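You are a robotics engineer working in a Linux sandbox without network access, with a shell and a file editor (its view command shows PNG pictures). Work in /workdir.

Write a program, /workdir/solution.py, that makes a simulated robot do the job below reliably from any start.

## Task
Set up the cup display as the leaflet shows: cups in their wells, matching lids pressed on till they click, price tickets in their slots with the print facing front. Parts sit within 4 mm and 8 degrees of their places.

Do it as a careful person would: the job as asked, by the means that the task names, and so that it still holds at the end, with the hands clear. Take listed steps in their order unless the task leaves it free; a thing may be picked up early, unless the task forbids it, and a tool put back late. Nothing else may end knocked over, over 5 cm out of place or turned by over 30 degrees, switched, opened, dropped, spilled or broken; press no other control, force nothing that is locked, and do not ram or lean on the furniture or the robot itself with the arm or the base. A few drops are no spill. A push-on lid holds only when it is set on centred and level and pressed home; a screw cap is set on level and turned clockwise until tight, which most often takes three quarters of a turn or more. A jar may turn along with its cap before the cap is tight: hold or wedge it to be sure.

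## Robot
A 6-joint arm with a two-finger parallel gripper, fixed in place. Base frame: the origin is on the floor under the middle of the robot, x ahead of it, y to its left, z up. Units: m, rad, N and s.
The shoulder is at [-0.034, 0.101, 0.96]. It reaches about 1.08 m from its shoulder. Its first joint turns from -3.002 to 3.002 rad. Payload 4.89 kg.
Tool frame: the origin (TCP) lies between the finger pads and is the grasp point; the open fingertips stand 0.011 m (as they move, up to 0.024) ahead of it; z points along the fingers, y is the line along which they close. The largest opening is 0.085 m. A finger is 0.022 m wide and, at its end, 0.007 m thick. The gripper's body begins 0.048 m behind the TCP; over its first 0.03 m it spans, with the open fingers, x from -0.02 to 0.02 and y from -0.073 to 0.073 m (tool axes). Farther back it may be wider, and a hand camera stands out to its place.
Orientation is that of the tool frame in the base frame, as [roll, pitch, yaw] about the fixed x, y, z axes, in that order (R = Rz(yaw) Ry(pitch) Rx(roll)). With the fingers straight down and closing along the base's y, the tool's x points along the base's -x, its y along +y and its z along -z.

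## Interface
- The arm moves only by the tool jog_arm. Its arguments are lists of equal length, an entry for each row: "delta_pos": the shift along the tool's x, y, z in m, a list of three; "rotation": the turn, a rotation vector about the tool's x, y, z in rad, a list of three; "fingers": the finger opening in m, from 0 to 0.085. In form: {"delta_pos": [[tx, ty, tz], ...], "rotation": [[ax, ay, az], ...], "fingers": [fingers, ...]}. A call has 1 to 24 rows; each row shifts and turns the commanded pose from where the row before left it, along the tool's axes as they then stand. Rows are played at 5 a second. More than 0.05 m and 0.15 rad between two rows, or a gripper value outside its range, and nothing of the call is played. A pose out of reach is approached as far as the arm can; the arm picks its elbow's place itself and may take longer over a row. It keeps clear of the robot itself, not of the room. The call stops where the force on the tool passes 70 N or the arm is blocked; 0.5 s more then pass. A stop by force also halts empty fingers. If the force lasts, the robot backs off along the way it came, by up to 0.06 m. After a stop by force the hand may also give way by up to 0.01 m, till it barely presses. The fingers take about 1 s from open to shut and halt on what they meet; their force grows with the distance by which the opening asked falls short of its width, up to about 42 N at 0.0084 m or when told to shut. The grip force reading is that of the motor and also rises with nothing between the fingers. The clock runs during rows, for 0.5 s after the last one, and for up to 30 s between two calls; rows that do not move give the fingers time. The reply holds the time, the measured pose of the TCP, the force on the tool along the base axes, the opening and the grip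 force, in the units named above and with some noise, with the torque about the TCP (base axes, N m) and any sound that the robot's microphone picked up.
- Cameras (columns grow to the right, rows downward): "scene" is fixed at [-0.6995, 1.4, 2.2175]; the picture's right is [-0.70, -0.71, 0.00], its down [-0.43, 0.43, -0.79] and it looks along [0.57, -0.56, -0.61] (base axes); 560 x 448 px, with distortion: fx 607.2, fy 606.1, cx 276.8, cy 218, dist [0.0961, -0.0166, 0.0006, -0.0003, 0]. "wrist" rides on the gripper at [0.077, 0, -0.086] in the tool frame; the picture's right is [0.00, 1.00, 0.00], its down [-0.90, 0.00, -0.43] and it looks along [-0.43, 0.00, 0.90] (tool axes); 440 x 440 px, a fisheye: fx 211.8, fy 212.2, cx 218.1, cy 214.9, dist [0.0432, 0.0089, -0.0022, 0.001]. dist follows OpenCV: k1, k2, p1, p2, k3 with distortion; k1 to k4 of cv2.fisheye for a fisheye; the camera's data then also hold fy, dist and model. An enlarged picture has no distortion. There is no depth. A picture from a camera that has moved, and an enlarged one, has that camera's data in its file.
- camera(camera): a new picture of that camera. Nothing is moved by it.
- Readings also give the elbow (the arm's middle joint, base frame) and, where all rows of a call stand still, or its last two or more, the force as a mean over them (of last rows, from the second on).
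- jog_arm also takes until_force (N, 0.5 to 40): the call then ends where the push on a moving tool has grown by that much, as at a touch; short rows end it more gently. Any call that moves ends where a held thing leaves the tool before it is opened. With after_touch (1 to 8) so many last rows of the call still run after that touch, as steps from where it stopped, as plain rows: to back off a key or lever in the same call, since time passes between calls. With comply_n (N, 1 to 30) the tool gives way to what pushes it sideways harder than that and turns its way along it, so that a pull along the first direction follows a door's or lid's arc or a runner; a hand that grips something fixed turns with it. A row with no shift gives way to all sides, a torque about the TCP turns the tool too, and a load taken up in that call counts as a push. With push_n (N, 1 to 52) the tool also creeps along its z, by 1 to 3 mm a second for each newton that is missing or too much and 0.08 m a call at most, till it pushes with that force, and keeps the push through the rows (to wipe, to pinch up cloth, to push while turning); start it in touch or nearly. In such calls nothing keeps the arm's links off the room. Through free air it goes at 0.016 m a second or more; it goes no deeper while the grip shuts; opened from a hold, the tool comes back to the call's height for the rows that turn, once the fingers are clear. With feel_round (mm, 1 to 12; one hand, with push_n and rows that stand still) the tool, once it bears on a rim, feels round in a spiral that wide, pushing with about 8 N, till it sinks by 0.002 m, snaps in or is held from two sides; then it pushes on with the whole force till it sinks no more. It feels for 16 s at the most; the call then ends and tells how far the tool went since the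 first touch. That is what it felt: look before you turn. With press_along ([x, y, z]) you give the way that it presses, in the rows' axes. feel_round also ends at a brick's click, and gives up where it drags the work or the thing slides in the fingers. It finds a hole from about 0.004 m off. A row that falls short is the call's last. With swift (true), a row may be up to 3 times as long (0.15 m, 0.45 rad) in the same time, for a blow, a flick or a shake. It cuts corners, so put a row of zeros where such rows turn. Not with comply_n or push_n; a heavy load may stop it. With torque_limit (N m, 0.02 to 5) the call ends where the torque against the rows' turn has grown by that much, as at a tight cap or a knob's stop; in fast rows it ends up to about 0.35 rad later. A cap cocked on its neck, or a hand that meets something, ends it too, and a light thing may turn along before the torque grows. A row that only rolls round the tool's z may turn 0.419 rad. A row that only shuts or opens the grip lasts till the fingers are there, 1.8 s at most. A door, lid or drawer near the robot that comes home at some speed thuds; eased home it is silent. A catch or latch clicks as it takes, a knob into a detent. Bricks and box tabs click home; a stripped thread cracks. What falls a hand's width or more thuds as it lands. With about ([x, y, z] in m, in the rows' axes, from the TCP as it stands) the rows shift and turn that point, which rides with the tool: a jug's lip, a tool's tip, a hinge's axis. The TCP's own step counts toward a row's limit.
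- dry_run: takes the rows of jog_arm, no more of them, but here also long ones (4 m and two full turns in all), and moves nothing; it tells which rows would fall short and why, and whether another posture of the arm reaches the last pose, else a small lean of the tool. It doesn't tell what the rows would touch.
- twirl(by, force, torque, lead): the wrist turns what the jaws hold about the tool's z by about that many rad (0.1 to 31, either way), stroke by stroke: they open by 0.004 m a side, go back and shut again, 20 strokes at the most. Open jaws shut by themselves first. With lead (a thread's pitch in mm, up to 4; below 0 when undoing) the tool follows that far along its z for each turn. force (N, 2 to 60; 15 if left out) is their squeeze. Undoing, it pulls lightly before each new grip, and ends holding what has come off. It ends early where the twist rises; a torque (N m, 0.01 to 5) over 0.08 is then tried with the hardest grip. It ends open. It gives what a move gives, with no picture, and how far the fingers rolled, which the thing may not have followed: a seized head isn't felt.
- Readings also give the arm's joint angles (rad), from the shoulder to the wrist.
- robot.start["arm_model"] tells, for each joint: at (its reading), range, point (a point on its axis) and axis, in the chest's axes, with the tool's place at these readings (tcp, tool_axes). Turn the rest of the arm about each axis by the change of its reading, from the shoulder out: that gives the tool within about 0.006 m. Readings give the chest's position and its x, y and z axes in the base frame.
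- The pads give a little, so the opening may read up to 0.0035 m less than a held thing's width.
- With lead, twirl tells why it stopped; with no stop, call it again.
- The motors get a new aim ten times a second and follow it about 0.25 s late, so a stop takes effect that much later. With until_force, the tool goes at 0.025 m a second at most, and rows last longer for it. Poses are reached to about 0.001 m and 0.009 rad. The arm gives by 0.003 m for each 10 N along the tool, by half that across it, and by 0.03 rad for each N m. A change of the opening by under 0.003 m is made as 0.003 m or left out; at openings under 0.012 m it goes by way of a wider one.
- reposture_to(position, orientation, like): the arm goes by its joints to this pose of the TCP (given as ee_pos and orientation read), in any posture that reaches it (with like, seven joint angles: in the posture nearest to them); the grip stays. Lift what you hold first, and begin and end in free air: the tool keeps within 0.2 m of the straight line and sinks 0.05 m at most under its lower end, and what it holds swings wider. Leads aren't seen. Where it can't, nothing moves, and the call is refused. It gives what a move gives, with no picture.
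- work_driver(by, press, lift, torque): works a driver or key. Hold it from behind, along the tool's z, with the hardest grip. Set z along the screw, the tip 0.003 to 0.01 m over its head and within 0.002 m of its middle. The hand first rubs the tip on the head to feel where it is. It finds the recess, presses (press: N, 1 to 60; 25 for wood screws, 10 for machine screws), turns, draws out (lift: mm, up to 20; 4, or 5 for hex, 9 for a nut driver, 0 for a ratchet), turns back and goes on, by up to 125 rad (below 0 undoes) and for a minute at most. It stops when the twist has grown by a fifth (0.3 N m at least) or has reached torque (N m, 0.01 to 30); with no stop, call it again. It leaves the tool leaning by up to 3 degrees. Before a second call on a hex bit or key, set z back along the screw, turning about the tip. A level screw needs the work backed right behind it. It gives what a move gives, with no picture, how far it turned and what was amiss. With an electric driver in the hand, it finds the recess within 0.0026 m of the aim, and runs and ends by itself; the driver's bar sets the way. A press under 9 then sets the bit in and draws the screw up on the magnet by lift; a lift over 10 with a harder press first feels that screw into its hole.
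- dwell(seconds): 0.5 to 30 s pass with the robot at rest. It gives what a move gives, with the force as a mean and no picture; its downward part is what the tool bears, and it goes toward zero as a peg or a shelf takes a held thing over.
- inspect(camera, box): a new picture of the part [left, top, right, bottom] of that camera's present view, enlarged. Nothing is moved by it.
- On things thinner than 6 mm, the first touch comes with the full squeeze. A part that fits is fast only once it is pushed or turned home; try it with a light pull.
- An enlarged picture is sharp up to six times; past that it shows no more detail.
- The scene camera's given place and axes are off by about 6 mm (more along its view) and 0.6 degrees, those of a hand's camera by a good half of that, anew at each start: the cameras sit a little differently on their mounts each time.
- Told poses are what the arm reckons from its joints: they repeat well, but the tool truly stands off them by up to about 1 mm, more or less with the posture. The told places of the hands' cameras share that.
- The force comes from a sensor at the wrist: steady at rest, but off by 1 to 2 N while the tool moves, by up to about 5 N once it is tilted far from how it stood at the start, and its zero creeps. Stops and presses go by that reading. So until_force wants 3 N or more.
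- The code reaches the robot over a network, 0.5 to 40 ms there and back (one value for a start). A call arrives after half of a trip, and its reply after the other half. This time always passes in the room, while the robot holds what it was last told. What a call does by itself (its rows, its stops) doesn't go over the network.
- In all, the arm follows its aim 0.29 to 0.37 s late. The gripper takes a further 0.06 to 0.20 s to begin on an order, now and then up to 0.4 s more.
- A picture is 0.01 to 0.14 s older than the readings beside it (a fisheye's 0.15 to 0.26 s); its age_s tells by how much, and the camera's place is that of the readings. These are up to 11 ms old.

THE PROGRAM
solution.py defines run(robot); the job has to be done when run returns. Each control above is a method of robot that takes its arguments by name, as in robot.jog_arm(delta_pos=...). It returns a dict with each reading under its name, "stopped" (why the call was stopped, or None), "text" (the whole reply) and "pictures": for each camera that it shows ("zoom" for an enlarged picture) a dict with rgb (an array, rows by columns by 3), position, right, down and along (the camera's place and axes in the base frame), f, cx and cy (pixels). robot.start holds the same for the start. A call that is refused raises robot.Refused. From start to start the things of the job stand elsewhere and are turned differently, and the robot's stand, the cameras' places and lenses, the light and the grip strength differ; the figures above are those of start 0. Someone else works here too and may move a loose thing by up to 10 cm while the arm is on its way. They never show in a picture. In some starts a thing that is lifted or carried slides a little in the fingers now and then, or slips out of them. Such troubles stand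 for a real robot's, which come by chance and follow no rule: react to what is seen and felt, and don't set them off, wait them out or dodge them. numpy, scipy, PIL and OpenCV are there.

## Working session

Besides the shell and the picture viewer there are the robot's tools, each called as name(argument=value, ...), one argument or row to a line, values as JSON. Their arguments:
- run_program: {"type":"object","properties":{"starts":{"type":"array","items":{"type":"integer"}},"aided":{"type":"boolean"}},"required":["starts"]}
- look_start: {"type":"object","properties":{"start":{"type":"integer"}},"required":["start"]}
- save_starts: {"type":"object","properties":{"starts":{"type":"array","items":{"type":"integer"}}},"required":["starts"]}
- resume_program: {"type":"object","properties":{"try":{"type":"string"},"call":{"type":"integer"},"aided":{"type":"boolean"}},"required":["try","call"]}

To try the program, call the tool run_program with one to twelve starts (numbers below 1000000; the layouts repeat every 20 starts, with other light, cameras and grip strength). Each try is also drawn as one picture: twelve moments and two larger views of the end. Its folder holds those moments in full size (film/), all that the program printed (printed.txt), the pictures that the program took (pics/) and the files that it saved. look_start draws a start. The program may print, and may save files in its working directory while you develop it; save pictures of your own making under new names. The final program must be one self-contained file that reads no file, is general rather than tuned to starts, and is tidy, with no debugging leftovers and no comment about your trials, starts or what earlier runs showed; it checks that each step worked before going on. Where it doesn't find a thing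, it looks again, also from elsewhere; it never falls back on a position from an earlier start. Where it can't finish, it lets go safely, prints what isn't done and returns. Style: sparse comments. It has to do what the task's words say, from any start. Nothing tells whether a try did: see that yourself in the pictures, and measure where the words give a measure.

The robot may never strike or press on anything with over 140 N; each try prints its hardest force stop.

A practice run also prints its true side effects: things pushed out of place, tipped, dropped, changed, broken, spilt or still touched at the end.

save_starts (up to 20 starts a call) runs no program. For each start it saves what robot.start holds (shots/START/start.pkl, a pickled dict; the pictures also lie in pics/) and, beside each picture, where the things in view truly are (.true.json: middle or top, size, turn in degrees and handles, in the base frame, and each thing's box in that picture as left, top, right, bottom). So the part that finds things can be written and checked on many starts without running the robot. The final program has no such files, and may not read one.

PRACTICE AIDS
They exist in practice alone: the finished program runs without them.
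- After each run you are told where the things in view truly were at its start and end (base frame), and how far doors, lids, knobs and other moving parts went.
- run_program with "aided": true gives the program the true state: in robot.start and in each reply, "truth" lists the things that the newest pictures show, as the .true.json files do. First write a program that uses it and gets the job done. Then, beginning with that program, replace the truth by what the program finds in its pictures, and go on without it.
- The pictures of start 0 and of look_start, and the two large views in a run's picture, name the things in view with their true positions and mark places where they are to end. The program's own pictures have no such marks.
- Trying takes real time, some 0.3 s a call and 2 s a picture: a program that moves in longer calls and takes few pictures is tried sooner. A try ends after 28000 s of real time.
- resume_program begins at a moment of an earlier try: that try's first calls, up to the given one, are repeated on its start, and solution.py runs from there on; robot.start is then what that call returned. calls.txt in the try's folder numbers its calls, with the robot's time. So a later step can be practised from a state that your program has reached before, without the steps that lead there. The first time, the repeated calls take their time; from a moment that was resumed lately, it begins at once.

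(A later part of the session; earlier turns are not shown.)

run_program(
  starts=[9,10,11,12,13,14,15,16,17,18],
)

```text
start 9: the program ran to its end; ended at 865 s after 798 calls; force stops 0; side effects: none; picture: runs/032_start9/film.png
truly, at the start (base frame, m): yellow cup middle [0.655, 0.49, 0.749], turned -90.0 degrees; red cup middle [0.569, 0.388, 0.752], turned -157.0 degrees; green cup middle [0.74, 0.407, 0.754], turned -90.0 degrees; orange cup middle [0.58, 0.508, 0.757], turned -117.0 degrees; blue cup middle [0.74, 0.49, 0.76], turned -90.0 degrees; purple cup middle [0.655, 0.407, 0.762], turned -90.0 degrees; yellow price ticket middle [0.567, 0.165, 0.752], turned -90.0 degrees; red price ticket middle [0.567, 0.034, 0.752], turned -90.0 degrees; green price ticket middle [0.567, 0.295, 0.752], turned -90.0 degrees; orange price ticket middle [0.567, -0.031, 0.752], turned -90.0 degrees; blue price ticket middle [0.567, 0.099, 0.752], turned -90.0 degrees; purple price ticket middle [0.567, 0.23, 0.752], turned -90.0 degrees; yellow lid middle [0.582, -0.241, 0.737], turned 166.0 degrees; red lid middle [0.739, -0.228, 0.737], turned -90.0 degrees; green lid middle [0.652, -0.143, 0.737], turned -90.0 degrees; orange lid middle [0.739, -0.143, 0.737], turned -90.0 degrees
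truly, at the end (base frame, m): yellow cup middle [0.721, 0.301, 0.771], turned -90.0 degrees; red cup middle [0.721, 0.233, 0.774], turned -157.0 degrees; green cup middle [0.721, 0.165, 0.776], turned -90.0 degrees; orange cup middle [0.721, 0.098, 0.779], turned -116.0 degrees; blue cup middle [0.721, 0.03, 0.782], turned -91.0 degrees; purple cup middle [0.721, -0.038, 0.784], turned 165.0 degrees; yellow price ticket middle [0.651, 0.302, 0.755], turned -90.0 degrees; red price ticket middle [0.651, 0.234, 0.755], turned -90.0 degrees; green price ticket middle [0.651, 0.166, 0.755], turned -90.0 degrees; orange price ticket middle [0.651, 0.098, 0.755], turned -90.0 degrees; blue price ticket middle [0.651, 0.031, 0.755], turned -90.0 degrees; purple price ticket middle [0.652, -0.037, 0.755], turned -90.0 degrees; yellow lid middle [0.721, 0.301, 0.787], turned 166.0 degrees; red lid middle [0.721, 0.233, 0.792], turned -87.0 degrees; green lid middle [0.721, 0.165, 0.797], turned -10.0 degrees; orange lid middle [0.721, 0.098, 0.803], turned -130.0 degrees
purple cup: INJECTED drop at 0.28
green lid: INJECTED drop at 0.28
red lid: INJECTED drop at 0.27
purple ticket: INJECTED drop at 0.57
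blue ticket: INJECTED drop at 0.76
yellow ticket: INJECTED drop at 0.04
The display is set up.

start 10: the program ran to its end; ended at 4957 s after 4138 calls; force stops 0; side effects: none; picture: runs/032_start10/film.png
truly, at the start (base frame, m): yellow cup middle [0.545, 0.33, 0.749], turned -72.0 degrees; red cup middle [0.47, 0.257, 0.752], turned -90.0 degrees; green cup middle [0.64, 0.257, 0.754], turned -90.0 degrees; orange cup middle [0.47, 0.34, 0.757], turned -90.0 degrees; blue cup middle [0.64, 0.34, 0.76], turned -90.0 degrees; purple cup middle [0.555, 0.257, 0.762], turned -90.0 degrees; yellow price ticket middle [0.467, 0.015, 0.752], turned -90.0 degrees; red price ticket middle [0.467, -0.116, 0.752], turned -90.0 degrees; green price ticket middle [0.467, 0.145, 0.752], turned -90.0 degrees; orange price ticket middle [0.467, -0.181, 0.752], turned -90.0 degrees; blue price ticket middle [0.467, -0.051, 0.752], turned -90.0 degrees; purple price ticket middle [0.467, 0.08, 0.752], turned -90.0 degrees; yellow lid middle [0.465, -0.378, 0.737], turned -90.0 degrees; red lid middle [0.639, -0.378, 0.737], turned -90.0 degrees; green lid middle [0.552, -0.293, 0.737], turned -90.0 degrees; orange lid middle [0.639, -0.293, 0.737], turned -90.0 degrees
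truly, at the end (base frame, m): red cup middle [0.621, 0.085, 0.774], turned -87.0 degrees; green cup middle [0.621, 0.015, 0.776], turned -92.0 degrees; orange cup middle [0.622, -0.052, 0.779], turned -89.0 degrees; blue cup middle [0.622, -0.119, 0.782], turned -90.0 degrees; purple cup middle [0.621, -0.187, 0.784], turned -91.0 degrees; yellow price ticket middle [0.551, 0.151, 0.755], turned -90.0 degrees; red price ticket middle [0.551, 0.084, 0.755], turned -90.0 degrees; green price ticket middle [0.551, 0.016, 0.755], turned -90.0 degrees; orange price ticket middle [0.551, -0.052, 0.755], turned -90.0 degrees; blue price ticket middle [0.551, -0.12, 0.755], turned -90.0 degrees; purple price ticket middle [0.551, -0.188, 0.755], turned -90.0 degrees; yellow lid middle [0.62, 0.152, 0.787], turned -89.0 degrees; red lid middle [0.619, 0.079, 0.795], turned 102.0 degrees; green lid middle [0.621, 0.015, 0.797], turned -22.0 degrees; orange lid middle [0.622, -0.052, 0.803], turned -110.0 degrees; blue lid middle [0.622, -0.119, 0.808], turned -90.0 degrees
orange cup: INJECTED drop at -0.15
green cup: INJECTED drop at 0.46
orange lid: INJECTED drop at 0.49
green lid: INJECTED drop at 0.19
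red lid: INJECTED drop at 0.88
red lid: the hand has no room to take it
red lid: the hand has no room to take it
red lid: it does not go in
red cup: it was not found
red cup: it was not found
red cup: it was not found
red cup: it was not found
red cup: it was not found
red cup: it was not found
red cup: it was not found
red cup: it was not found
purple ticket: INJECTED drop at 0.37
blue ticket: INJECTED drop at 0.08
orange ticket: INJECTED drop at 0.77
green ticket: INJECTED drop at 0.76
red ticket: INJECTED drop at 0.90
Not done: red cup, red lid

start 11: the program ran to its end; ended at 635 s after 617 calls; force stops 0; side effects: none; picture: runs/032_start11/film.png
truly, at the start (base frame, m): yellow cup middle [0.705, 0.49, 0.749], turned -90.0 degrees; red cup middle [0.637, 0.407, 0.752], turned -27.0 degrees; green cup middle [0.79, 0.407, 0.754], turned -90.0 degrees; orange cup middle [0.62, 0.49, 0.757], turned -90.0 degrees; blue cup middle [0.79, 0.49, 0.76], turned -90.0 degrees; purple cup middle [0.705, 0.407, 0.762], turned -90.0 degrees; yellow price ticket middle [0.617, 0.165, 0.752], turned -90.0 degrees; red price ticket middle [0.617, 0.034, 0.752], turned -90.0 degrees; green price ticket middle [0.617, 0.295, 0.752], turned -90.0 degrees; orange price ticket middle [0.617, -0.031, 0.752], turned -90.0 degrees; blue price ticket middle [0.617, 0.099, 0.752], turned -90.0 degrees; purple price ticket middle [0.617, 0.23, 0.752], turned -90.0 degrees; yellow lid middle [0.597, -0.247, 0.737], turned 138.0 degrees; red lid middle [0.789, -0.228, 0.737], turned -90.0 degrees; green lid middle [0.702, -0.143, 0.737], turned -90.0 degrees; orange lid middle [0.789, -0.143, 0.737], turned -90.0 degrees
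truly, at the end (base frame, m): yellow cup middle [0.771, 0.302, 0.771], turned -90.0 degrees; red cup middle [0.772, 0.234, 0.774], turned -26.0 degrees; green cup middle [0.77, 0.165, 0.776], turned -90.0 degrees; orange cup middle [0.771, 0.098, 0.779], turned -89.0 degrees; blue cup middle [0.771, 0.031, 0.782], turned -90.0 degrees; purple cup middle [0.772, -0.037, 0.784], turned -161.0 degrees; yellow price ticket middle [0.701, 0.303, 0.755], turned -90.0 degrees; red price ticket middle [0.701, 0.234, 0.755], turned -90.0 degrees; green price ticket middle [0.702, 0.167, 0.755], turned -90.0 degrees; orange price ticket middle [0.701, 0.099, 0.755], turned -90.0 degrees; blue price ticket middle [0.701, 0.031, 0.755], turned -90.0 degrees; purple price ticket middle [0.701, -0.037, 0.755], turned -90.0 degrees; yellow lid middle [0.771, 0.302, 0.787], turned 138.0 degrees; red lid middle [0.772, 0.234, 0.792], turned -176.0 degrees; green lid middle [0.77, 0.165, 0.797], turned -90.0 degrees; orange lid middle [0.771, 0.098, 0.803], turned -129.0 degrees
red lid: INJECTED drop at 0.06
orange ticket: INJECTED drop at 0.50
The display is set up.

start 12: the program ran to its end; ended at 587 s after 570 calls; force stops 0; side effects: none; picture: runs/032_start12/film.png
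truly, at the start (base frame, m): yellow cup middle [0.555, 0.39, 0.749], turned -90.0 degrees; red cup middle [0.47, 0.307, 0.752], turned -90.0 degrees; green cup middle [0.64, 0.307, 0.754], turned -90.0 degrees; orange cup middle [0.47, 0.39, 0.757], turned -90.0 degrees; blue cup middle [0.64, 0.39, 0.76], turned -90.0 degrees; purple cup middle [0.555, 0.307, 0.762], turned -90.0 degrees; yellow price ticket middle [0.467, 0.065, 0.752], turned -90.0 degrees; red price ticket middle [0.467, -0.066, 0.752], turned -90.0 degrees; green price ticket middle [0.467, 0.195, 0.752], turned -90.0 degrees; orange price ticket middle [0.467, -0.131, 0.752], turned -90.0 degrees; blue price ticket middle [0.467, -0.001, 0.752], turned -90.0 degrees; purple price ticket middle [0.467, 0.13, 0.752], turned -90.0 degrees; yellow lid middle [0.479, -0.341, 0.737], turned -34.0 degrees; red lid middle [0.639, -0.328, 0.737], turned -90.0 degrees; green lid middle [0.538, -0.247, 0.737], turned 5.0 degrees; orange lid middle [0.639, -0.243, 0.737], turned -90.0 degrees
truly, at the end (base frame, m): yellow cup middle [0.62, 0.202, 0.771], turned -90.0 degrees; red cup middle [0.621, 0.134, 0.774], turned -89.0 degrees; green cup middle [0.62, 0.066, 0.776], turned -3.0 degrees; orange cup middle [0.621, -0.001, 0.779], turned -94.0 degrees; blue cup middle [0.62, -0.07, 0.782], turned -89.0 degrees; purple cup middle [0.622, -0.138, 0.784], turned -90.0 degrees; yellow price ticket middle [0.551, 0.202, 0.755], turned -90.0 degrees; red price ticket middle [0.551, 0.135, 0.755], turned -90.0 degrees; green price ticket middle [0.551, 0.066, 0.755], turned -90.0 degrees; orange price ticket middle [0.551, -0.002, 0.755], turned -90.0 degrees; blue price ticket middle [0.551,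 -0.069, 0.755], turned -90.0 degrees; purple price ticket middle [0.551, -0.138, 0.755], turned -90.0 degrees; yellow lid middle [0.62, 0.202, 0.787], turned -34.0 degrees; red lid middle [0.621, 0.134, 0.792], turned -84.0 degrees; green lid middle [0.62, 0.066, 0.797], turned 6.0 degrees; orange lid middle [0.621, -0.001, 0.803], turned -141.0 degrees
green cup: the way was cut short: stopped in row 6: the held thing left the tool; the commanded pose is now th
orange ticket: the way was cut short: stopped in row 4: the held thing left the tool; the commanded pose is no
The display is set up.

start 13: the program ran to its end; ended at 834 s after 811 calls; force stops 0; side effects: none; picture: runs/032_start13/film.png
truly, at the start (base frame, m): yellow cup middle [0.755, 0.49, 0.749], turned -90.0 degrees; red cup middle [0.67, 0.407, 0.752], turned -90.0 degrees; green cup middle [0.84, 0.407, 0.754], turned -90.0 degrees; orange cup middle [0.67, 0.49, 0.757], turned -90.0 degrees; blue cup middle [0.84, 0.49, 0.76], turned -90.0 degrees; purple cup middle [0.755, 0.407, 0.762], turned -90.0 degrees; yellow price ticket middle [0.667, 0.165, 0.752], turned -90.0 degrees; red price ticket middle [0.667, 0.034, 0.752], turned -90.0 degrees; green price ticket middle [0.667, 0.295, 0.752], turned -90.0 degrees; orange price ticket middle [0.667, -0.031, 0.752], turned -90.0 degrees; blue price ticket middle [0.667, 0.099, 0.752], turned -90.0 degrees; purple price ticket middle [0.667, 0.23, 0.752], turned -90.0 degrees; yellow lid middle [0.665, -0.228, 0.737], turned -90.0 degrees; red lid middle [0.839, -0.228, 0.737], turned -90.0 degrees; green lid middle [0.752, -0.143, 0.737], turned -90.0 degrees; orange lid middle [0.839, -0.143, 0.737], turned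 -90.0 degrees
truly, at the end (base frame, m): yellow cup middle [0.822, 0.302, 0.771], turned -89.0 degrees; red cup middle [0.821, 0.233, 0.774], turned -90.0 degrees; green cup middle [0.821, 0.165, 0.776], turned -90.0 degrees; orange cup middle [0.821, 0.098, 0.779], turned -89.0 degrees; blue cup middle [0.821, 0.03, 0.782], turned -79.0 degrees; purple cup middle [0.822, -0.039, 0.784], turned -89.0 degrees; yellow price ticket middle [0.751, 0.301, 0.755], turned -90.0 degrees; red price ticket middle [0.751, 0.234, 0.755], turned -91.0 degrees; green price ticket middle [0.751, 0.166, 0.755], turned -90.0 degrees; orange price ticket middle [0.751, 0.098, 0.755], turned -90.0 degrees; blue price ticket middle [0.751, 0.03, 0.755], turned -90.0 degrees; purple price ticket middle [0.751, -0.038, 0.755], turned -90.0 degrees; yellow lid middle [0.822, 0.302, 0.787], turned -169.0 degrees; red lid middle [0.821, 0.233, 0.792], turned -72.0 degrees; green lid middle [0.821, 0.165, 0.797], turned -90.0 degrees; orange lid middle [0.821, 0.098, 0.803], turned -130.0 degrees
purple lid: INJECTED drop at 0.74
red lid: INJECTED drop at -0.06
yellow lid: INJECTED drop at 0.67
orange ticket: INJECTED drop at 0.84
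red ticket: INJECTED drop at 0.76
The display is set up.

start 14: the program ran to its end; ended at 826 s after 798 calls; force stops 0; side effects: none; picture: runs/032_start14/film.png
truly, at the start (base frame, m): yellow cup middle [0.655, 0.44, 0.749], turned -90.0 degrees; red cup middle [0.57, 0.357, 0.752], turned -90.0 degrees; green cup middle [0.74, 0.357, 0.754], turned -90.0 degrees; orange cup middle [0.57, 0.44, 0.757], turned -90.0 degrees; blue cup middle [0.745, 0.459, 0.76], turned -104.0 degrees; purple cup middle [0.655, 0.357, 0.762], turned -90.0 degrees; yellow price ticket middle [0.567, 0.115, 0.752], turned -90.0 degrees; red price ticket middle [0.567, -0.016, 0.752], turned -90.0 degrees; green price ticket middle [0.567, 0.245, 0.752], turned -90.0 degrees; orange price ticket middle [0.567, -0.081, 0.752], turned -90.0 degrees; blue price ticket middle [0.567, 0.049, 0.752], turned -90.0 degrees; purple price ticket middle [0.567, 0.18, 0.752], turned -90.0 degrees; yellow lid middle [0.569, -0.293, 0.737], turned -168.0 degrees; red lid middle [0.739, -0.278, 0.737], turned -90.0 degrees; green lid middle [0.652, -0.193, 0.737], turned -90.0 degrees; orange lid middle [0.739, -0.193, 0.737], turned -90.0 degrees
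truly, at the end (base frame, m): yellow cup middle [0.72, 0.251, 0.771], turned -90.0 degrees; red cup middle [0.721, 0.184, 0.774], turned -90.0 degrees; green cup middle [0.72, 0.116, 0.776], turned -90.0 degrees; orange cup middle [0.72, 0.048, 0.779], turned -90.0 degrees; blue cup middle [0.72, -0.019, 0.782], turned -104.0 degrees; purple cup middle [0.722, -0.087, 0.784], turned -92.0 degrees; yellow price ticket middle [0.651, 0.251, 0.755], turned -90.0 degrees; red price ticket middle [0.651, 0.184, 0.755], turned -90.0 degrees; green price ticket middle [0.651, 0.116, 0.755], turned -90.0 degrees; orange price ticket middle [0.651, 0.048, 0.755], turned -90.0 degrees; blue price ticket middle [0.652, -0.019, 0.755], turned -90.0 degrees; purple price ticket middle [0.651, -0.088, 0.755], turned -90.0 degrees; yellow lid middle [0.72, 0.251, 0.787], turned -168.0 degrees; red lid middle [0.721, 0.184, 0.792], turned -80.0 degrees; green lid middle [0.72, 0.116, 0.797], turned -90.0 degrees; orange lid middle [0.72, 0.048, 0.803], turned -129.0 degrees
yellow cup: INJECTED drop at 0.83
orange lid: INJECTED drop at -0.16
purple ticket: INJECTED drop at 0.12
orange ticket: INJECTED drop at 0.14
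orange ticket: the way was cut short: stopped in row 20: the held thing left the tool; the commanded pose is n
green ticket: INJECTED drop at 0.48
green ticket: the way was cut short: stopped in row 18: the held thing left the tool; the commanded pose is no
red ticket: INJECTED drop at 0.09
The display is set up.

start 15: the program ran to its end; ended at 640 s after 655 calls; force stops 0; side effects: none; picture: runs/032_start15/film.png
truly, at the start (base frame, m): yellow cup middle [0.74, 0.347, 0.749], turned 1.0 degrees; red cup middle [0.67, 0.257, 0.752], turned -90.0 degrees; green cup middle [0.84, 0.257, 0.754], turned -90.0 degrees; orange cup middle [0.67, 0.34, 0.757], turned -90.0 degrees; blue cup middle [0.84, 0.34, 0.76], turned -90.0 degrees; purple cup middle [0.755, 0.257, 0.762], turned -90.0 degrees; yellow price ticket middle [0.667, 0.015, 0.752], turned -90.0 degrees; red price ticket middle [0.667, -0.116, 0.752], turned -90.0 degrees; green price ticket middle [0.667, 0.145, 0.752], turned -90.0 degrees; orange price ticket middle [0.667, -0.181, 0.752], turned -90.0 degrees; blue price ticket middle [0.667, -0.051, 0.752], turned -90.0 degrees; purple price ticket middle [0.667, 0.08, 0.752], turned -90.0 degrees; yellow lid middle [0.681, -0.374, 0.737], turned 92.0 degrees; red lid middle [0.839, -0.378, 0.737], turned -90.0 degrees; green lid middle [0.752, -0.293, 0.737], turned -90.0 degrees; orange lid middle [0.839, -0.293, 0.737], turned -90.0 degrees
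truly, at the end (base frame, m): yellow cup middle [0.822, 0.152, 0.771], turned 1.0 degrees; red cup middle [0.821, 0.084, 0.774], turned -90.0 degrees; green cup middle [0.822, 0.016, 0.776], turned -90.0 degrees; orange cup middle [0.821, -0.052, 0.779], turned -90.0 degrees; blue cup middle [0.82, -0.12, 0.782], turned -90.0 degrees; purple cup middle [0.822, -0.188, 0.784], turned -90.0 degrees; yellow price ticket middle [0.751, 0.151, 0.755], turned -90.0 degrees; red price ticket middle [0.751, 0.084, 0.755], turned -90.0 degrees; green price ticket middle [0.751, 0.016, 0.755], turned -90.0 degrees; orange price ticket middle [0.751, -0.051, 0.755], turned -90.0 degrees; blue price ticket middle [0.751, -0.12, 0.755], turned -90.0 degrees; purple price ticket middle [0.751, -0.187, 0.755], turned -90.0 degrees; yellow lid middle [0.822, 0.152, 0.787], turned 92.0 degrees; red lid middle [0.821, 0.084, 0.792], turned -159.0 degrees; green lid middle [0.822, 0.016, 0.797], turned -90.0 degrees; orange lid middle [0.821, -0.052, 0.803], turned -130.0 degrees
red lid: INJECTED drop at 0.06
blue ticket: INJECTED drop at 0.74
green ticket: the way was cut short: stopped in row 4: the held thing left the tool; the commanded pose is now
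yellow ticket: the way was cut short: stopped in row 8: the held thing left the tool; the commanded pose is no
The display is set up.

start 16: the program ran to its end; ended at 651 s after 652 calls; force stops 0; side effects: none; picture: runs/032_start16/film.png
truly, at the start (base frame, m): yellow cup middle [0.705, 0.44, 0.749], turned -90.0 degrees; red cup middle [0.62, 0.357, 0.752], turned -90.0 degrees; green cup middle [0.79, 0.357, 0.754], turned -90.0 degrees; orange cup middle [0.62, 0.44, 0.757], turned -90.0 degrees; blue cup middle [0.782, 0.46, 0.76], turned -69.0 degrees; purple cup middle [0.705, 0.357, 0.762], turned -90.0 degrees; yellow price ticket middle [0.617, 0.115, 0.752], turned -90.0 degrees; red price ticket middle [0.617, -0.016, 0.752], turned -90.0 degrees; green price ticket middle [0.617, 0.245, 0.752], turned -90.0 degrees; orange price ticket middle [0.617, -0.081, 0.752], turned -90.0 degrees; blue price ticket middle [0.617, 0.049, 0.752], turned -90.0 degrees; purple price ticket middle [0.617, 0.18, 0.752], turned -90.0 degrees; yellow lid middle [0.637, -0.285, 0.737], turned 86.0 degrees; red lid middle [0.789, -0.278, 0.737], turned -90.0 degrees; green lid middle [0.715, -0.189, 0.737], turned -99.0 degrees; orange lid middle [0.789, -0.193, 0.737], turned -90.0 degrees
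truly, at the end (base frame, m): yellow cup middle [0.771, 0.252, 0.771], turned -90.0 degrees; red cup middle [0.771, 0.184, 0.774], turned -90.0 degrees; green cup middle [0.77, 0.117, 0.776], turned -89.0 degrees; orange cup middle [0.77, 0.049, 0.779], turned -90.0 degrees; blue cup middle [0.771, -0.02, 0.782], turned -70.0 degrees; purple cup middle [0.772, -0.087, 0.784], turned -88.0 degrees; yellow price ticket middle [0.701, 0.251, 0.755], turned -90.0 degrees; red price ticket middle [0.701, 0.185, 0.755], turned -90.0 degrees; green price ticket middle [0.701, 0.117, 0.755], turned -90.0 degrees; orange price ticket middle [0.701, 0.048, 0.755], turned -90.0 degrees; blue price ticket middle [0.701, -0.019, 0.755], turned -90.0 degrees; purple price ticket middle [0.701, -0.087, 0.755], turned -90.0 degrees; yellow lid middle [0.771, 0.252, 0.787], turned 86.0 degrees; red lid middle [0.771, 0.184, 0.792], turned -80.0 degrees; green lid middle [0.77, 0.117, 0.797], turned -99.0 degrees; orange lid middle [0.77, 0.049, 0.803], turned -130.0 degrees
green cup: INJECTED drop at 0.21
blue lid: INJECTED drop at 0.66
yellow ticket: INJECTED drop at 0.36
The display is set up.

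start 17: the program ran to its end; ended at 1390 s after 1281 calls; force stops 0; side effects: none; picture: runs/032_start17/film.png
truly, at the start (base frame, m): yellow cup middle [0.76, 0.426, 0.749], turned -90.0 degrees; red cup middle [0.67, 0.357, 0.752], turned -90.0 degrees; green cup middle [0.84, 0.357, 0.754], turned -90.0 degrees; orange cup middle [0.67, 0.44, 0.757], turned -90.0 degrees; blue cup middle [0.84, 0.44, 0.76], turned -90.0 degrees; purple cup middle [0.755, 0.357, 0.762], turned -90.0 degrees; yellow price ticket middle [0.667, 0.115, 0.752], turned -90.0 degrees; red price ticket middle [0.667, -0.016, 0.752], turned -90.0 degrees; green price ticket middle [0.667, 0.245, 0.752], turned -90.0 degrees; orange price ticket middle [0.667, -0.081, 0.752], turned -90.0 degrees; blue price ticket middle [0.667, 0.049, 0.752], turned -90.0 degrees; purple price ticket middle [0.667, 0.18, 0.752], turned -90.0 degrees; yellow lid middle [0.665, -0.278, 0.737], turned -90.0 degrees; red lid middle [0.839, -0.278, 0.737], turned -90.0 degrees; green lid middle [0.752, -0.193, 0.737], turned -90.0 degrees; orange lid middle [0.839, -0.193, 0.737], turned -90.0 degrees
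truly, at the end (base frame, m): yellow cup middle [0.821, 0.252, 0.771], turned -89.0 degrees; red cup middle [0.82, 0.184, 0.774], turned -90.0 degrees; green cup middle [0.821, 0.115, 0.776], turned -89.0 degrees; orange cup middle [0.822, 0.049, 0.779], turned -90.0 degrees; blue cup middle [0.821, -0.021, 0.782], turned -91.0 degrees; purple cup middle [0.822, -0.088, 0.784], turned -90.0 degrees; yellow price ticket middle [0.751, 0.252, 0.755], turned -90.0 degrees; red price ticket middle [0.752, 0.184, 0.755], turned -90.0 degrees; green price ticket middle [0.751, 0.116, 0.755], turned -90.0 degrees; orange price ticket middle [0.755, 0.026, 0.748], turned -91.0 degrees; blue price ticket middle [0.753, -0.02, 0.755], turned -90.0 degrees; purple price ticket middle [0.751, -0.087, 0.755], turned -90.0 degrees; yellow lid middle [0.821, 0.252, 0.787], turned -89.0 degrees; red lid middle [0.82, 0.184, 0.792], turned -80.0 degrees; green lid middle [0.821, 0.115, 0.797], turned 142.0 degrees; orange lid middle [0.822, 0.049, 0.803], turned -129.0 degrees
purple lid: INJECTED drop at 0.27
blue lid: INJECTED drop at 0.60
green lid: INJECTED drop at 0.09
yellow lid: INJECTED drop at -0.16
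purple ticket: INJECTED drop at 0.04
orange ticket: INJECTED drop at 0.78
orange ticket: the hand has no room to take it
orange ticket: the hand has no room to take it
orange ticket: the hand has no room to take it
orange ticket: the hand has no room to take it
orange ticket: the hand has no room to take it
orange ticket: the hand has no room to take it
orange ticket: the hand has no room to take it
Not done: orange ticket

start 18: the program ran to its end; ended at 662 s after 662 calls; force stops 0; side effects: none; picture: runs/032_start18/film.png
truly, at the start (base frame, m): yellow cup middle [0.555, 0.44, 0.749], turned -90.0 degrees; red cup middle [0.471, 0.342, 0.752], turned 103.0 degrees; green cup middle [0.64, 0.357, 0.754], turned -90.0 degrees; orange cup middle [0.47, 0.44, 0.757], turned -90.0 degrees; blue cup middle [0.64, 0.44, 0.76], turned -90.0 degrees; purple cup middle [0.555, 0.357, 0.762], turned -90.0 degrees; yellow price ticket middle [0.467, 0.115, 0.752], turned -90.0 degrees; red price ticket middle [0.467, -0.016, 0.752], turned -90.0 degrees; green price ticket middle [0.467, 0.245, 0.752], turned -90.0 degrees; orange price ticket middle [0.467, -0.081, 0.752], turned -90.0 degrees; blue price ticket middle [0.467, 0.049, 0.752], turned -90.0 degrees; purple price ticket middle [0.467, 0.18, 0.752], turned -90.0 degrees; yellow lid middle [0.465, -0.278, 0.737], turned -90.0 degrees; red lid middle [0.639, -0.278, 0.737], turned -90.0 degrees; green lid middle [0.552, -0.193, 0.737], turned -90.0 degrees; orange lid middle [0.639, -0.193, 0.737], turned -90.0 degrees
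truly, at the end (base frame, m): yellow cup middle [0.622, 0.251, 0.771], turned -90.0 degrees; red cup middle [0.622, 0.183, 0.774], turned 103.0 degrees; green cup middle [0.621, 0.116, 0.776], turned -90.0 degrees; orange cup middle [0.622, 0.048, 0.779], turned -91.0 degrees; blue cup middle [0.621, -0.02, 0.782], turned -90.0 degrees; purple cup middle [0.622, -0.088, 0.784], turned -90.0 degrees; yellow price ticket middle [0.551, 0.251, 0.755], turned -90.0 degrees; red price ticket middle [0.551, 0.183, 0.755], turned -90.0 degrees; green price ticket middle [0.551, 0.115, 0.755], turned -90.0 degrees; orange price ticket middle [0.551, 0.048, 0.755], turned -90.0 degrees; blue price ticket middle [0.551, -0.019, 0.755], turned -90.0 degrees; purple price ticket middle [0.551, -0.088, 0.755], turned -90.0 degrees; yellow lid middle [0.622, 0.251, 0.787], turned -90.0 degrees; red lid middle [0.622, 0.183, 0.792], turned -80.0 degrees; green lid middle [0.621, 0.116, 0.797], turned -90.0 degrees; orange lid middle [0.622, 0.048, 0.803], turned -140.0 degrees
blue lid: INJECTED drop at 0.52
blue ticket: INJECTED drop at 0.40
The display is set up.
```

```bash
cd /workdir; grep -n -A200 "red lid: INJECTED" runs/032_start10/log.txt | grep -v sees_stand | cut -c1-250 | head -90
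```

```text
115:>> red lid: INJECTED drop at 0.88
116-  [295 494s] locate red lid at [671.14  48.53 748.46] True sup [0.86, 0.9, 0.89, 0.88, 0.89, 0.89, -0.89, -0.9, -0.89, -0.9, -0.89, -0.89] [651.3   51.53 771.96] [ 34.8 176.6   0. ]
117-  [295 494s] search red lid [651.3   51.53 771.96] [ 34.8 176.6   0. ]
118->> red lid: the hand has no room to take it
119-  [297 502s] confirm yellow lid True sup [1.0] [ 465.43 -377.35  737.54] [0.  0.  0.4]
120-  [300 509s] close_on True w 0.0422 rise 66
121-  [300 509s] pick yellow lid w 0.0422 f 37 yaw -90 lean -0 final True in_hand [ 0.33 -0.   18.96] [-127.3 -127.3    0. ]
122-  [302 514s] weigh_grip True w 0.0422 sup [0.97, 0.97] change [ 0.16  0.75 -0.45] [ 0.  -0.6 -0. ]
124-  [305 519s] sink short 0.4 off [ 0.56 -0.02] F [-0.3, -0.4, 1.3]
125-   ! 306 520.5 [0.6206, 0.1515, 0.8059]  snap
126-  [310 525s] seated yellow lid True sup 0.99 [-0.49  0.4  -0.67] [-0.4 -0.2  0. ]
127-  [310 525s] press_home True calls 0
128-  [318 539s] locate red lid at [668.81  51.67 748.46] True sup [0.78, 0.7, 0.78, 0.7, 0.77, 0.7, -0.9, -0.9, -0.91, -0.91, -0.9, -0.91] [651.49  51.31 771.96] [ 20.2 178.9   0. ]
129-  [318 539s] search red lid [651.49  51.31 771.96] [ 20.2 178.9   0. ]
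130->> red lid: the hand has no room to take it
131-  [326 555s] locate red lid at [669.13  51.75 748.46] True sup [0.79, 0.9, 0.91, 0.79, 0.78, 0.89, -0.88, -0.92, -0.92, -0.88, -0.87, -0.91] [651.22  51.43 771.96] [  46.9 -173.8   -0. ]
132-  [326 555s] search red lid [651.22  51.43 771.96] [  46.9 -173.8   -0. ]
133-  [328 560s] confirm red lid True sup [0.89] [651.48  51.45 772.15] [  47.1 -173.7    0. ]
134-  [330 566s] close_on False w 0.0595 rise 60
135-  [337 580s] locate red lid at [651.48  51.45 772.15] True sup [0.47, 0.46, 0.82, 0.88, 0.88, 0.83, 0.81, 0.87, -0.85, -0.88, -0.88, -0.85, -0.85, -0.88] [651.31  51.41 771.96] [-46.2 174.   -0. ]
136-  [339 588s] confirm red lid True sup [0.98] [651.28  51.49 772.08] [-46.3 173.9   0. ]
137-  [342 597s] close_on True w 0.0448 rise 60
138-  [342 597s] pick red lid w 0.0448 f 36 yaw 90 lean -0 final False in_hand [ 0.07  0.   19.12] [-0. -0. 90.]
139-  [345 605s] weigh_grip True w 0.0448 sup [0.99, 0.99] change [0.98 0.52 0.08] [-0.2 -0.5 -0. ]
140-  [349 613s] set_down [470.12 257.7  737.96] [180.   0.   0.]
141-  [351 619s] confirm red lid True sup [1.0] [470.04 256.84 737.84] [180.    0.1  -0.1]
142-  [356 632s] close_on True w 0.0448 rise 60
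143-  [356 632s] pick red lid w 0.0448 f 37 yaw -90 lean -52 final False in_hand [-11.73  -0.    21.36] [-40.3 -40.3  83.3]
144-  [358 636s] weigh_grip True w 0.0448 sup [0.97, 0.97] change [-0.34  1.   -0.29] [-0.  -0.2 -0. ]
145-  [362 644s] set_down [470.12 257.7  756.26] [90.  0.  0.]
146-  [365 649s] confirm red lid True sup [0.96] [469.71 256.92 755.43] [89.9  0.   0.1]
147-  [369 657s] close_on True w 0.0448 rise 60
148-  [369 657s] pick red lid w 0.0448 f 36 yaw -90 lean -43 final True in_hand [-0.59 -0.   18.48] [-99.6 -99.6  43.2]
149-  [371 661s] weigh_grip True w 0.0448 sup [0.53, 0.96] change [ 1.12  0.17 -3.84] [ 0.3  2.5 -0. ]
151-  [375 666s] sink short 4.4 off [0.5  0.71] F [0.3, -1.8, 2.3]
152-  [378 669s] weigh_grip True w 0.0448 sup [0.95, 1.0] change [-0.51 -0.02 -0.12] [-0.   0.8  0. ]
154-  [381 673s] sink short 5.1 off [0.85 0.48] F [0.6, -1.9, 1.6]
155-  [384 676s] weigh_grip True w 0.0448 sup [0.92, 0.97] change [-0.08 -0.01 -0.04] [-0.1 -0.   0. ]
157-  [387 679s] sink short 5.4 off [-0.64  0.15] F [0.4, -2.0, 2.0]
158-     fit_stand [620.86 -17.1  733.48] [ 0.1  0.  -0. ] sup 0.99
159-  [402 708s] weigh_grip True w 0.0448 sup [0.79, 0.92] change [ 2.55  0.12 -1.34] [-0.   4.5  0. ]
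161-  [405 712s] sink short 4.9 off [-0.13  0.47] F [0.7, -2.2, 1.9]
162-  [408 715s] weigh_grip True w 0.0448 sup [0.91, 0.99] change [-0.14  0.09 -0.43] [ 0.  -0.4 -0. ]
164-  [411 719s] sink short 4.8 off [0.29 1.58] F [0.6, -2.2, 1.8]
165-  [414 721s] weigh_grip True w 0.0448 sup [0.96, 0.95] change [-0.03  0.06  0.23] [-0.   0.3  0. ]
167-  [419 727s] sink short 5.0 off [-0.11 -0.54] F [0.9, -2.2, 2.1]
168-  [422 730s] weigh_grip True w 0.0448 sup [0.65, 0.93] change [ 1.16  0.02 -2.41] [ 0.1 -2.5 -0. ]
170-  [427 736s] sink short 5.0 off [1.38 1.48] F [0.5, -2.1, 2.4]
171-  [430 739s] weigh_grip True w 0.0448 sup [0.89, 0.85] change [-0.53 -0.03  0.3 ] [ 0.   0.4 -0. ]
173-  [435 745s] sink short 5.3 off [-0.82 -1.21] F [0.9, -2.4, 2.6]
174-  [438 747s] weigh_grip True w 0.0448 sup [0.93, 0.72] change [-0.07 -0.03  0.52] [-0.   0.4  0. ]
176-  [441 751s] sink short 5.1 off [ 1.58 -1.25] F [0.8, -2.7, 2.2]
177-  [444 754s] weigh_grip True w 0.0448 sup [0.96, 0.74] change [-0.4  -0.04  0.43] [-0.   0.6  0. ]
179-  [447 758s] sink short 5.4 off [-1.26  1.46] F [0.9, -2.5, 2.1]
180->> red lid: it does not go in
181-  [459 780s] locate red cup at [620.89  84.57 775.11] False sup [0.35, 0.36, 0.26, 0.31, 0.3, 0.26, 0.28, -0.38, -0.36, -0.33, -0.32, -0.33, -0.28, -0.29] None
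182-  [473 805s] locate red cup at [619.4   82.77 789.01] False sup [0.35, 0.37, 0.32, 0.32, 0.35, 0.28, 0.28, -0.37, -0.36, -0.35, -0.32, -0.37, -0.29, -0.27] None
183-  [473 805s] locate red cup at [647.09  81.07 748.48] False sup [0.35, 0.37, 0.32, 0.32, 0.35, 0.28, 0.28, -0.37, -0.36, -0.35, -0.32, -0.37, -0.29, -0.27] None
184-  [479 817s] locate red cup at [469.79  85.8  748.48] False sup [0.13, 0.0, 0.14, 0.32, 0.14, 0.12, 0.15] None
185-  [493 843s] locate red cup at [619.77  82.92 788.56] False sup [0.34, 0.38, 0.33, 0.32, 0.35, 0.28, 0.27, -0.34, -0.38, -0.34, -0.37, -0.35, -0.31, -0.29] None
186-  [493 843s] locate red cup at [619.77  72.24 748.48] False sup [0.34, 0.38, 0.33, 0.32, 0.35, 0.28, 0.27, -0.34, -0.38, -0.34, -0.37, -0.35, -0.31, -0.29] None
187-  [499 856s] locate red cup at [463.57  78.98 748.48] False sup [0.11, 0.0, 0.0, 0.0, 0.13, 0.11] None
188-  [505 868s] locate red cup at [ 349.41 -103.56  748.48] False sup [0.08] None
189-  [521 894s] locate red cup at [619.9   82.61 789.15] False sup [0.34, 0.33, 0.44, 0.33, 0.33, 0.29, 0.29, -0.36, -0.33, -0.46, -0.39, -0.32, -0.31, -0.29] None
190-  [521 894s] locate red cup at [665.56  76.93 748.48] False sup [0.34, 0.33, 0.44, 0.33, 0.33, 0.29, 0.29, -0.36, -0.33, -0.46, -0.39, -0.32, -0.31, -0.29] None
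191-  [537 922s] locate red cup at [619.31  82.82 788.02] False sup [0.36, 0.43, 0.3, 0.31, 0.33, 0.28, 0.28, -0.36, -0.45, -0.33, -0.35, -0.34, -0.33, -0.28] None
192-  [537 922s] locate red cup at [666.66 124.66 748.48] False sup [0.36, 0.43, 0.3, 0.31, 0.33, 0.28, 0.28, -0.36, -0.45, -0.33, -0.35, -0.34, -0.33, -0.28] None
193-  [543 934s] locate red cup at [ 319.73 -283.42  748.48] False sup [0.15, 0.12, 0.12, 0.11, 0.2, 0.11] None
194-  [559 963s] locate red cup at [621.4   82.04 787.66] False sup [0.33, 0.33, 0.45, 0.32, 0.35, 0.29, 0.29, -0.37, -0.33, -0.46, -0.32, -0.34, -0.29, -0.33] None
195-  [559 963s] locate red cup at [666.53  45.22 748.48] False sup [0.33, 0.33, 0.45, 0.32, 0.35, 0.29, 0.29, -0.37, -0.33, -0.46, -0.32, -0.34, -0.29, -0.33] None
196-  [569 979s] locate red cup at [ 725.53 -323.55  748.48] False sup [0.43, 0.38, 0.34, 0.39, 0.37, 0.36, 0.26, 0.38, 0.25, -0.42, -0.4, -0.36, -0.27, -0.38, -0.28] None
197-  [575 992s] locate red cup at [ 326.13 -464.59  748.48] False sup [0.14, 0.12, 0.12, 0.12, 0.1, 0.14] None
198-  [581 1004s] locate red cup at [ 310.73 -463.56  748.48] False sup [0.16, 0.15, 0.15, 0.15, 0.17, 0.12] None
199-  [596 1036s] locate red cup at [619.83  82.77 788.53] False sup [0.33, 0.31, 0.39, 0.31, 0.36, 0.28, 0.27, -0.35, -0.34, -0.39, -0.34, -0.35, -0.32, -0.28] None
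200-  [596 1036s] locate red cup at [607.33  69.25 748.48] False sup [0.33, 0.31, 0.39, 0.31, 0.36, 0.28, 0.27, -0.35, -0.34, -0.39, -0.34, -0.35, -0.32, -0.28] None
201-  [608 1057s] locate red cup at [846.45   7.77 798.55] False sup [0.18, 0.18, 0.18, 0.19, 0.18, 0.17] None
202-  [608 1057s] locate red cup at [893.39   8.37 748.48] False sup [0.18, 0.18, 0.18, 0.19, 0.18, 0.17] None
203-  [616 1073s] locate red cup at [395.94 -82.06 748.48] False sup [0.04] None
204-  [622 1085s] locate red cup at [371.09 -81.12 748.48] False sup [] None
205-  [637 1116s] locate red cup at [620.22  82.85 787.83] False sup [0.35, 0.31, 0.37, 0.31, 0.29, 0.34, 0.29, -0.35, -0.33, -0.37, -0.34, -0.31, -0.34, -0.33] None
206-  [637 1116s] locate red cup at [605.54 101.65 748.48] False sup [0.35, 0.31, 0.37, 0.31, 0.29, 0.34, 0.29, -0.35, -0.33, -0.37, -0.34, -0.31, -0.34, -0.33] None
207-  [650 1144s] locate red cup at [868.33  41.78 787.54] False sup [0.15, 0.16, 0.12, 0.14, 0.18, 0.14] None
208-  [650 1144s] locate red cup at [884.71  67.49 748.48] False sup [0.15, 0.16, 0.12, 0.14, 0.18, 0.14] None
209-  [656 1152s] locate red cup at [885.26  46.33 748.48] False sup [0.23, 0.24, 0.35, 0.24, 0.25, 0.21] None
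210-  [664 1169s] locate red cup at [ 396.03 -261.67  748.48] False sup [] None
211-  [670 1180s] locate red cup at [ 717.2  -331.38  748.48] False sup [0.32, 0.4, 0.42, 0.43, 0.36, 0.32, 0.28, 0.35, 0.35, -0.43, -0.39, -0.34, -0.29, -0.34, -0.34] None
212-  [683 1201s] locate red cup at [ 415.16 -563.66  748.48] False sup [0.14] None
213-  [691 1214s] locate red cup at [ 397.43 -435.75  748.48] False sup [0.14] None
214-  [697 1227s] locate red cup at [ 372.55 -442.76  748.48] False sup [0.15] None
215->> red cup: it was not found
```

```bash
cd /workdir && grep -n -A12 "orange ticket: INJECTED" runs/032_start17/log.txt | grep -v sees_stand | cut -c1-250; grep -n "search orange ticket\|seated blue ticket\|leans" runs/032_start17/log.txt | cut -c1-200
```

```text
181:>> orange ticket: INJECTED drop at 0.78
182-  [436 772s] locate orange ticket at [748.82  25.43 748.27] True sup [0.35, 0.9, 0.98, 0.91, 0.92, 1.0, 0.95, -0.39, -0.93, -1.0, -0.89, -0.92, -1.0, -0.94] [755.61  25.85 749.27] [ 0.4 90.  -0.4]
183-  [436 772s] search orange ticket [755.61  25.85 749.27] [ 0.4 90.  -0.4]
184-  [438 776s] confirm orange ticket True sup [1.0] [756.36  25.96 748.02] [ 0.5 90.  -0.5]
185-  [440 778s] confirm orange ticket True sup [1.0] [756.33  25.87 748.45] [ 0.6 90.  -0.6]
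186-  [442 781s] close_on False w 0.0545 rise 45
187-  [450 794s] locate orange ticket at [756.33  25.87 748.45] True sup [0.43, 0.88, 0.96, 1.0, 0.82, 0.99, 1.0, -0.48, -0.98, -0.96, -0.92, -0.85, -1.0, -0.91] [755.82  25.62 749.27] [ 0.5 90.  -0.5]
188->> orange ticket: the hand has no room to take it
189-  [452 798s] confirm green ticket True sup [1.0] [667.78 245.12 752.98] [0.  0.1 0. ]
190-  [455 804s] close_on True w 0.0020 rise 48
191-  [455 804s] pick green ticket w 0.0020 f 38 yaw -90 lean -0 final True in_hand [ 0.32  0.   29.62] [-127.3 -127.3    0.1]
192-  [457 807s] weigh_grip True w 0.0020 sup [] change [ 0.   0.6 -0. ] [ 0.  0. -0.]
163:  [388 688s] leans True -2.04
166:  [397 707s] leans False -0.60
176:  [418 740s] seated blue ticket True sup 1.00 [ 0.91  0.66 -1.4 ] [-0.   0.1  0.2]
177:  [418 740s] leans False -0.39
183:  [436 772s] search orange ticket [755.61  25.85 749.27] [ 0.4 90.  -0.4]
196:  [464 820s] leans False -0.30
204:  [479 848s] leans False -0.52
212:  [494 876s] leans False -1.08
214:  [500 886s] search orange ticket [755.55  26.14 749.27] [ 0.6 90.  -0.6]
221:  [520 921s] search orange ticket [755.61  25.81 749.27] [ 0.4 90.  -0.4]
239:  [584 1035s] search orange ticket [756.24  26.67 745.69] [ 5.7 90.8  5.1]
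242:  [590 1048s] search orange ticket [755.61  26.19 749.27] [ 0.5 90.  -0.5]
259:  [652 1158s] search orange ticket [755.77  26.48 749.27] [ 1. 90. -1.]
277:  [717 1275s] search orange ticket [755.69  25.79 749.27] [ 0.4 90.  -0.4]
306:  [782 1388s] seated blue ticket True sup 0.78 [ 0.29 -0.34  1.95] [0.1 0.2 0. ]
```

```bash
cd /workdir && ls && wc -l src/* && cat build.sh
```

```text
an1.py
an2.py
an3.py
an4.py
build.sh
dev.py
e1.py
e10.py
e11.py
e2.py
e3.py
e4.py
e5.py
e6.py
e7.py
e8.py
e9.py
ed.py
exp.sh
exp_base.py
lib0.py
lib1.py
mont.py
old
pics
pv.py
rec.py
replay.py
runs
shots
solution.py
src
start0
summ.py
t1.py
t10.py
t11.py
t12.py
t13.py
t14.py
t15.py
t16.py
t17.py
t18.py
t19.py
t2.py
t20.py
t21.py
t22.py
t23.py
t24.py
t25.py
t26.py
t27.py
t28.py
t29.py
t3.py
t30.py
t31.py
t32.py
t33.py
t34.py
t35.py
t36.py
t37.py
t4.py
t5.py
t6.py
t7.py
t8.py
t9.py
tmp
  191 src/a_head.py
  503 src/b_vision.py
  146 src/c_arm.py
  332 src/d_table.py
  281 src/e_scout.py
  319 src/f_job.py
  131 src/z_debug.py
 1903 total
#!/bin/bash
cd /workdir
if [ "$1" = final ]; then cat src/[a-y]_*.py > solution.py; else cat src/[a-z]_*.py > solution.py; fi
python3 -c "import solution"
```

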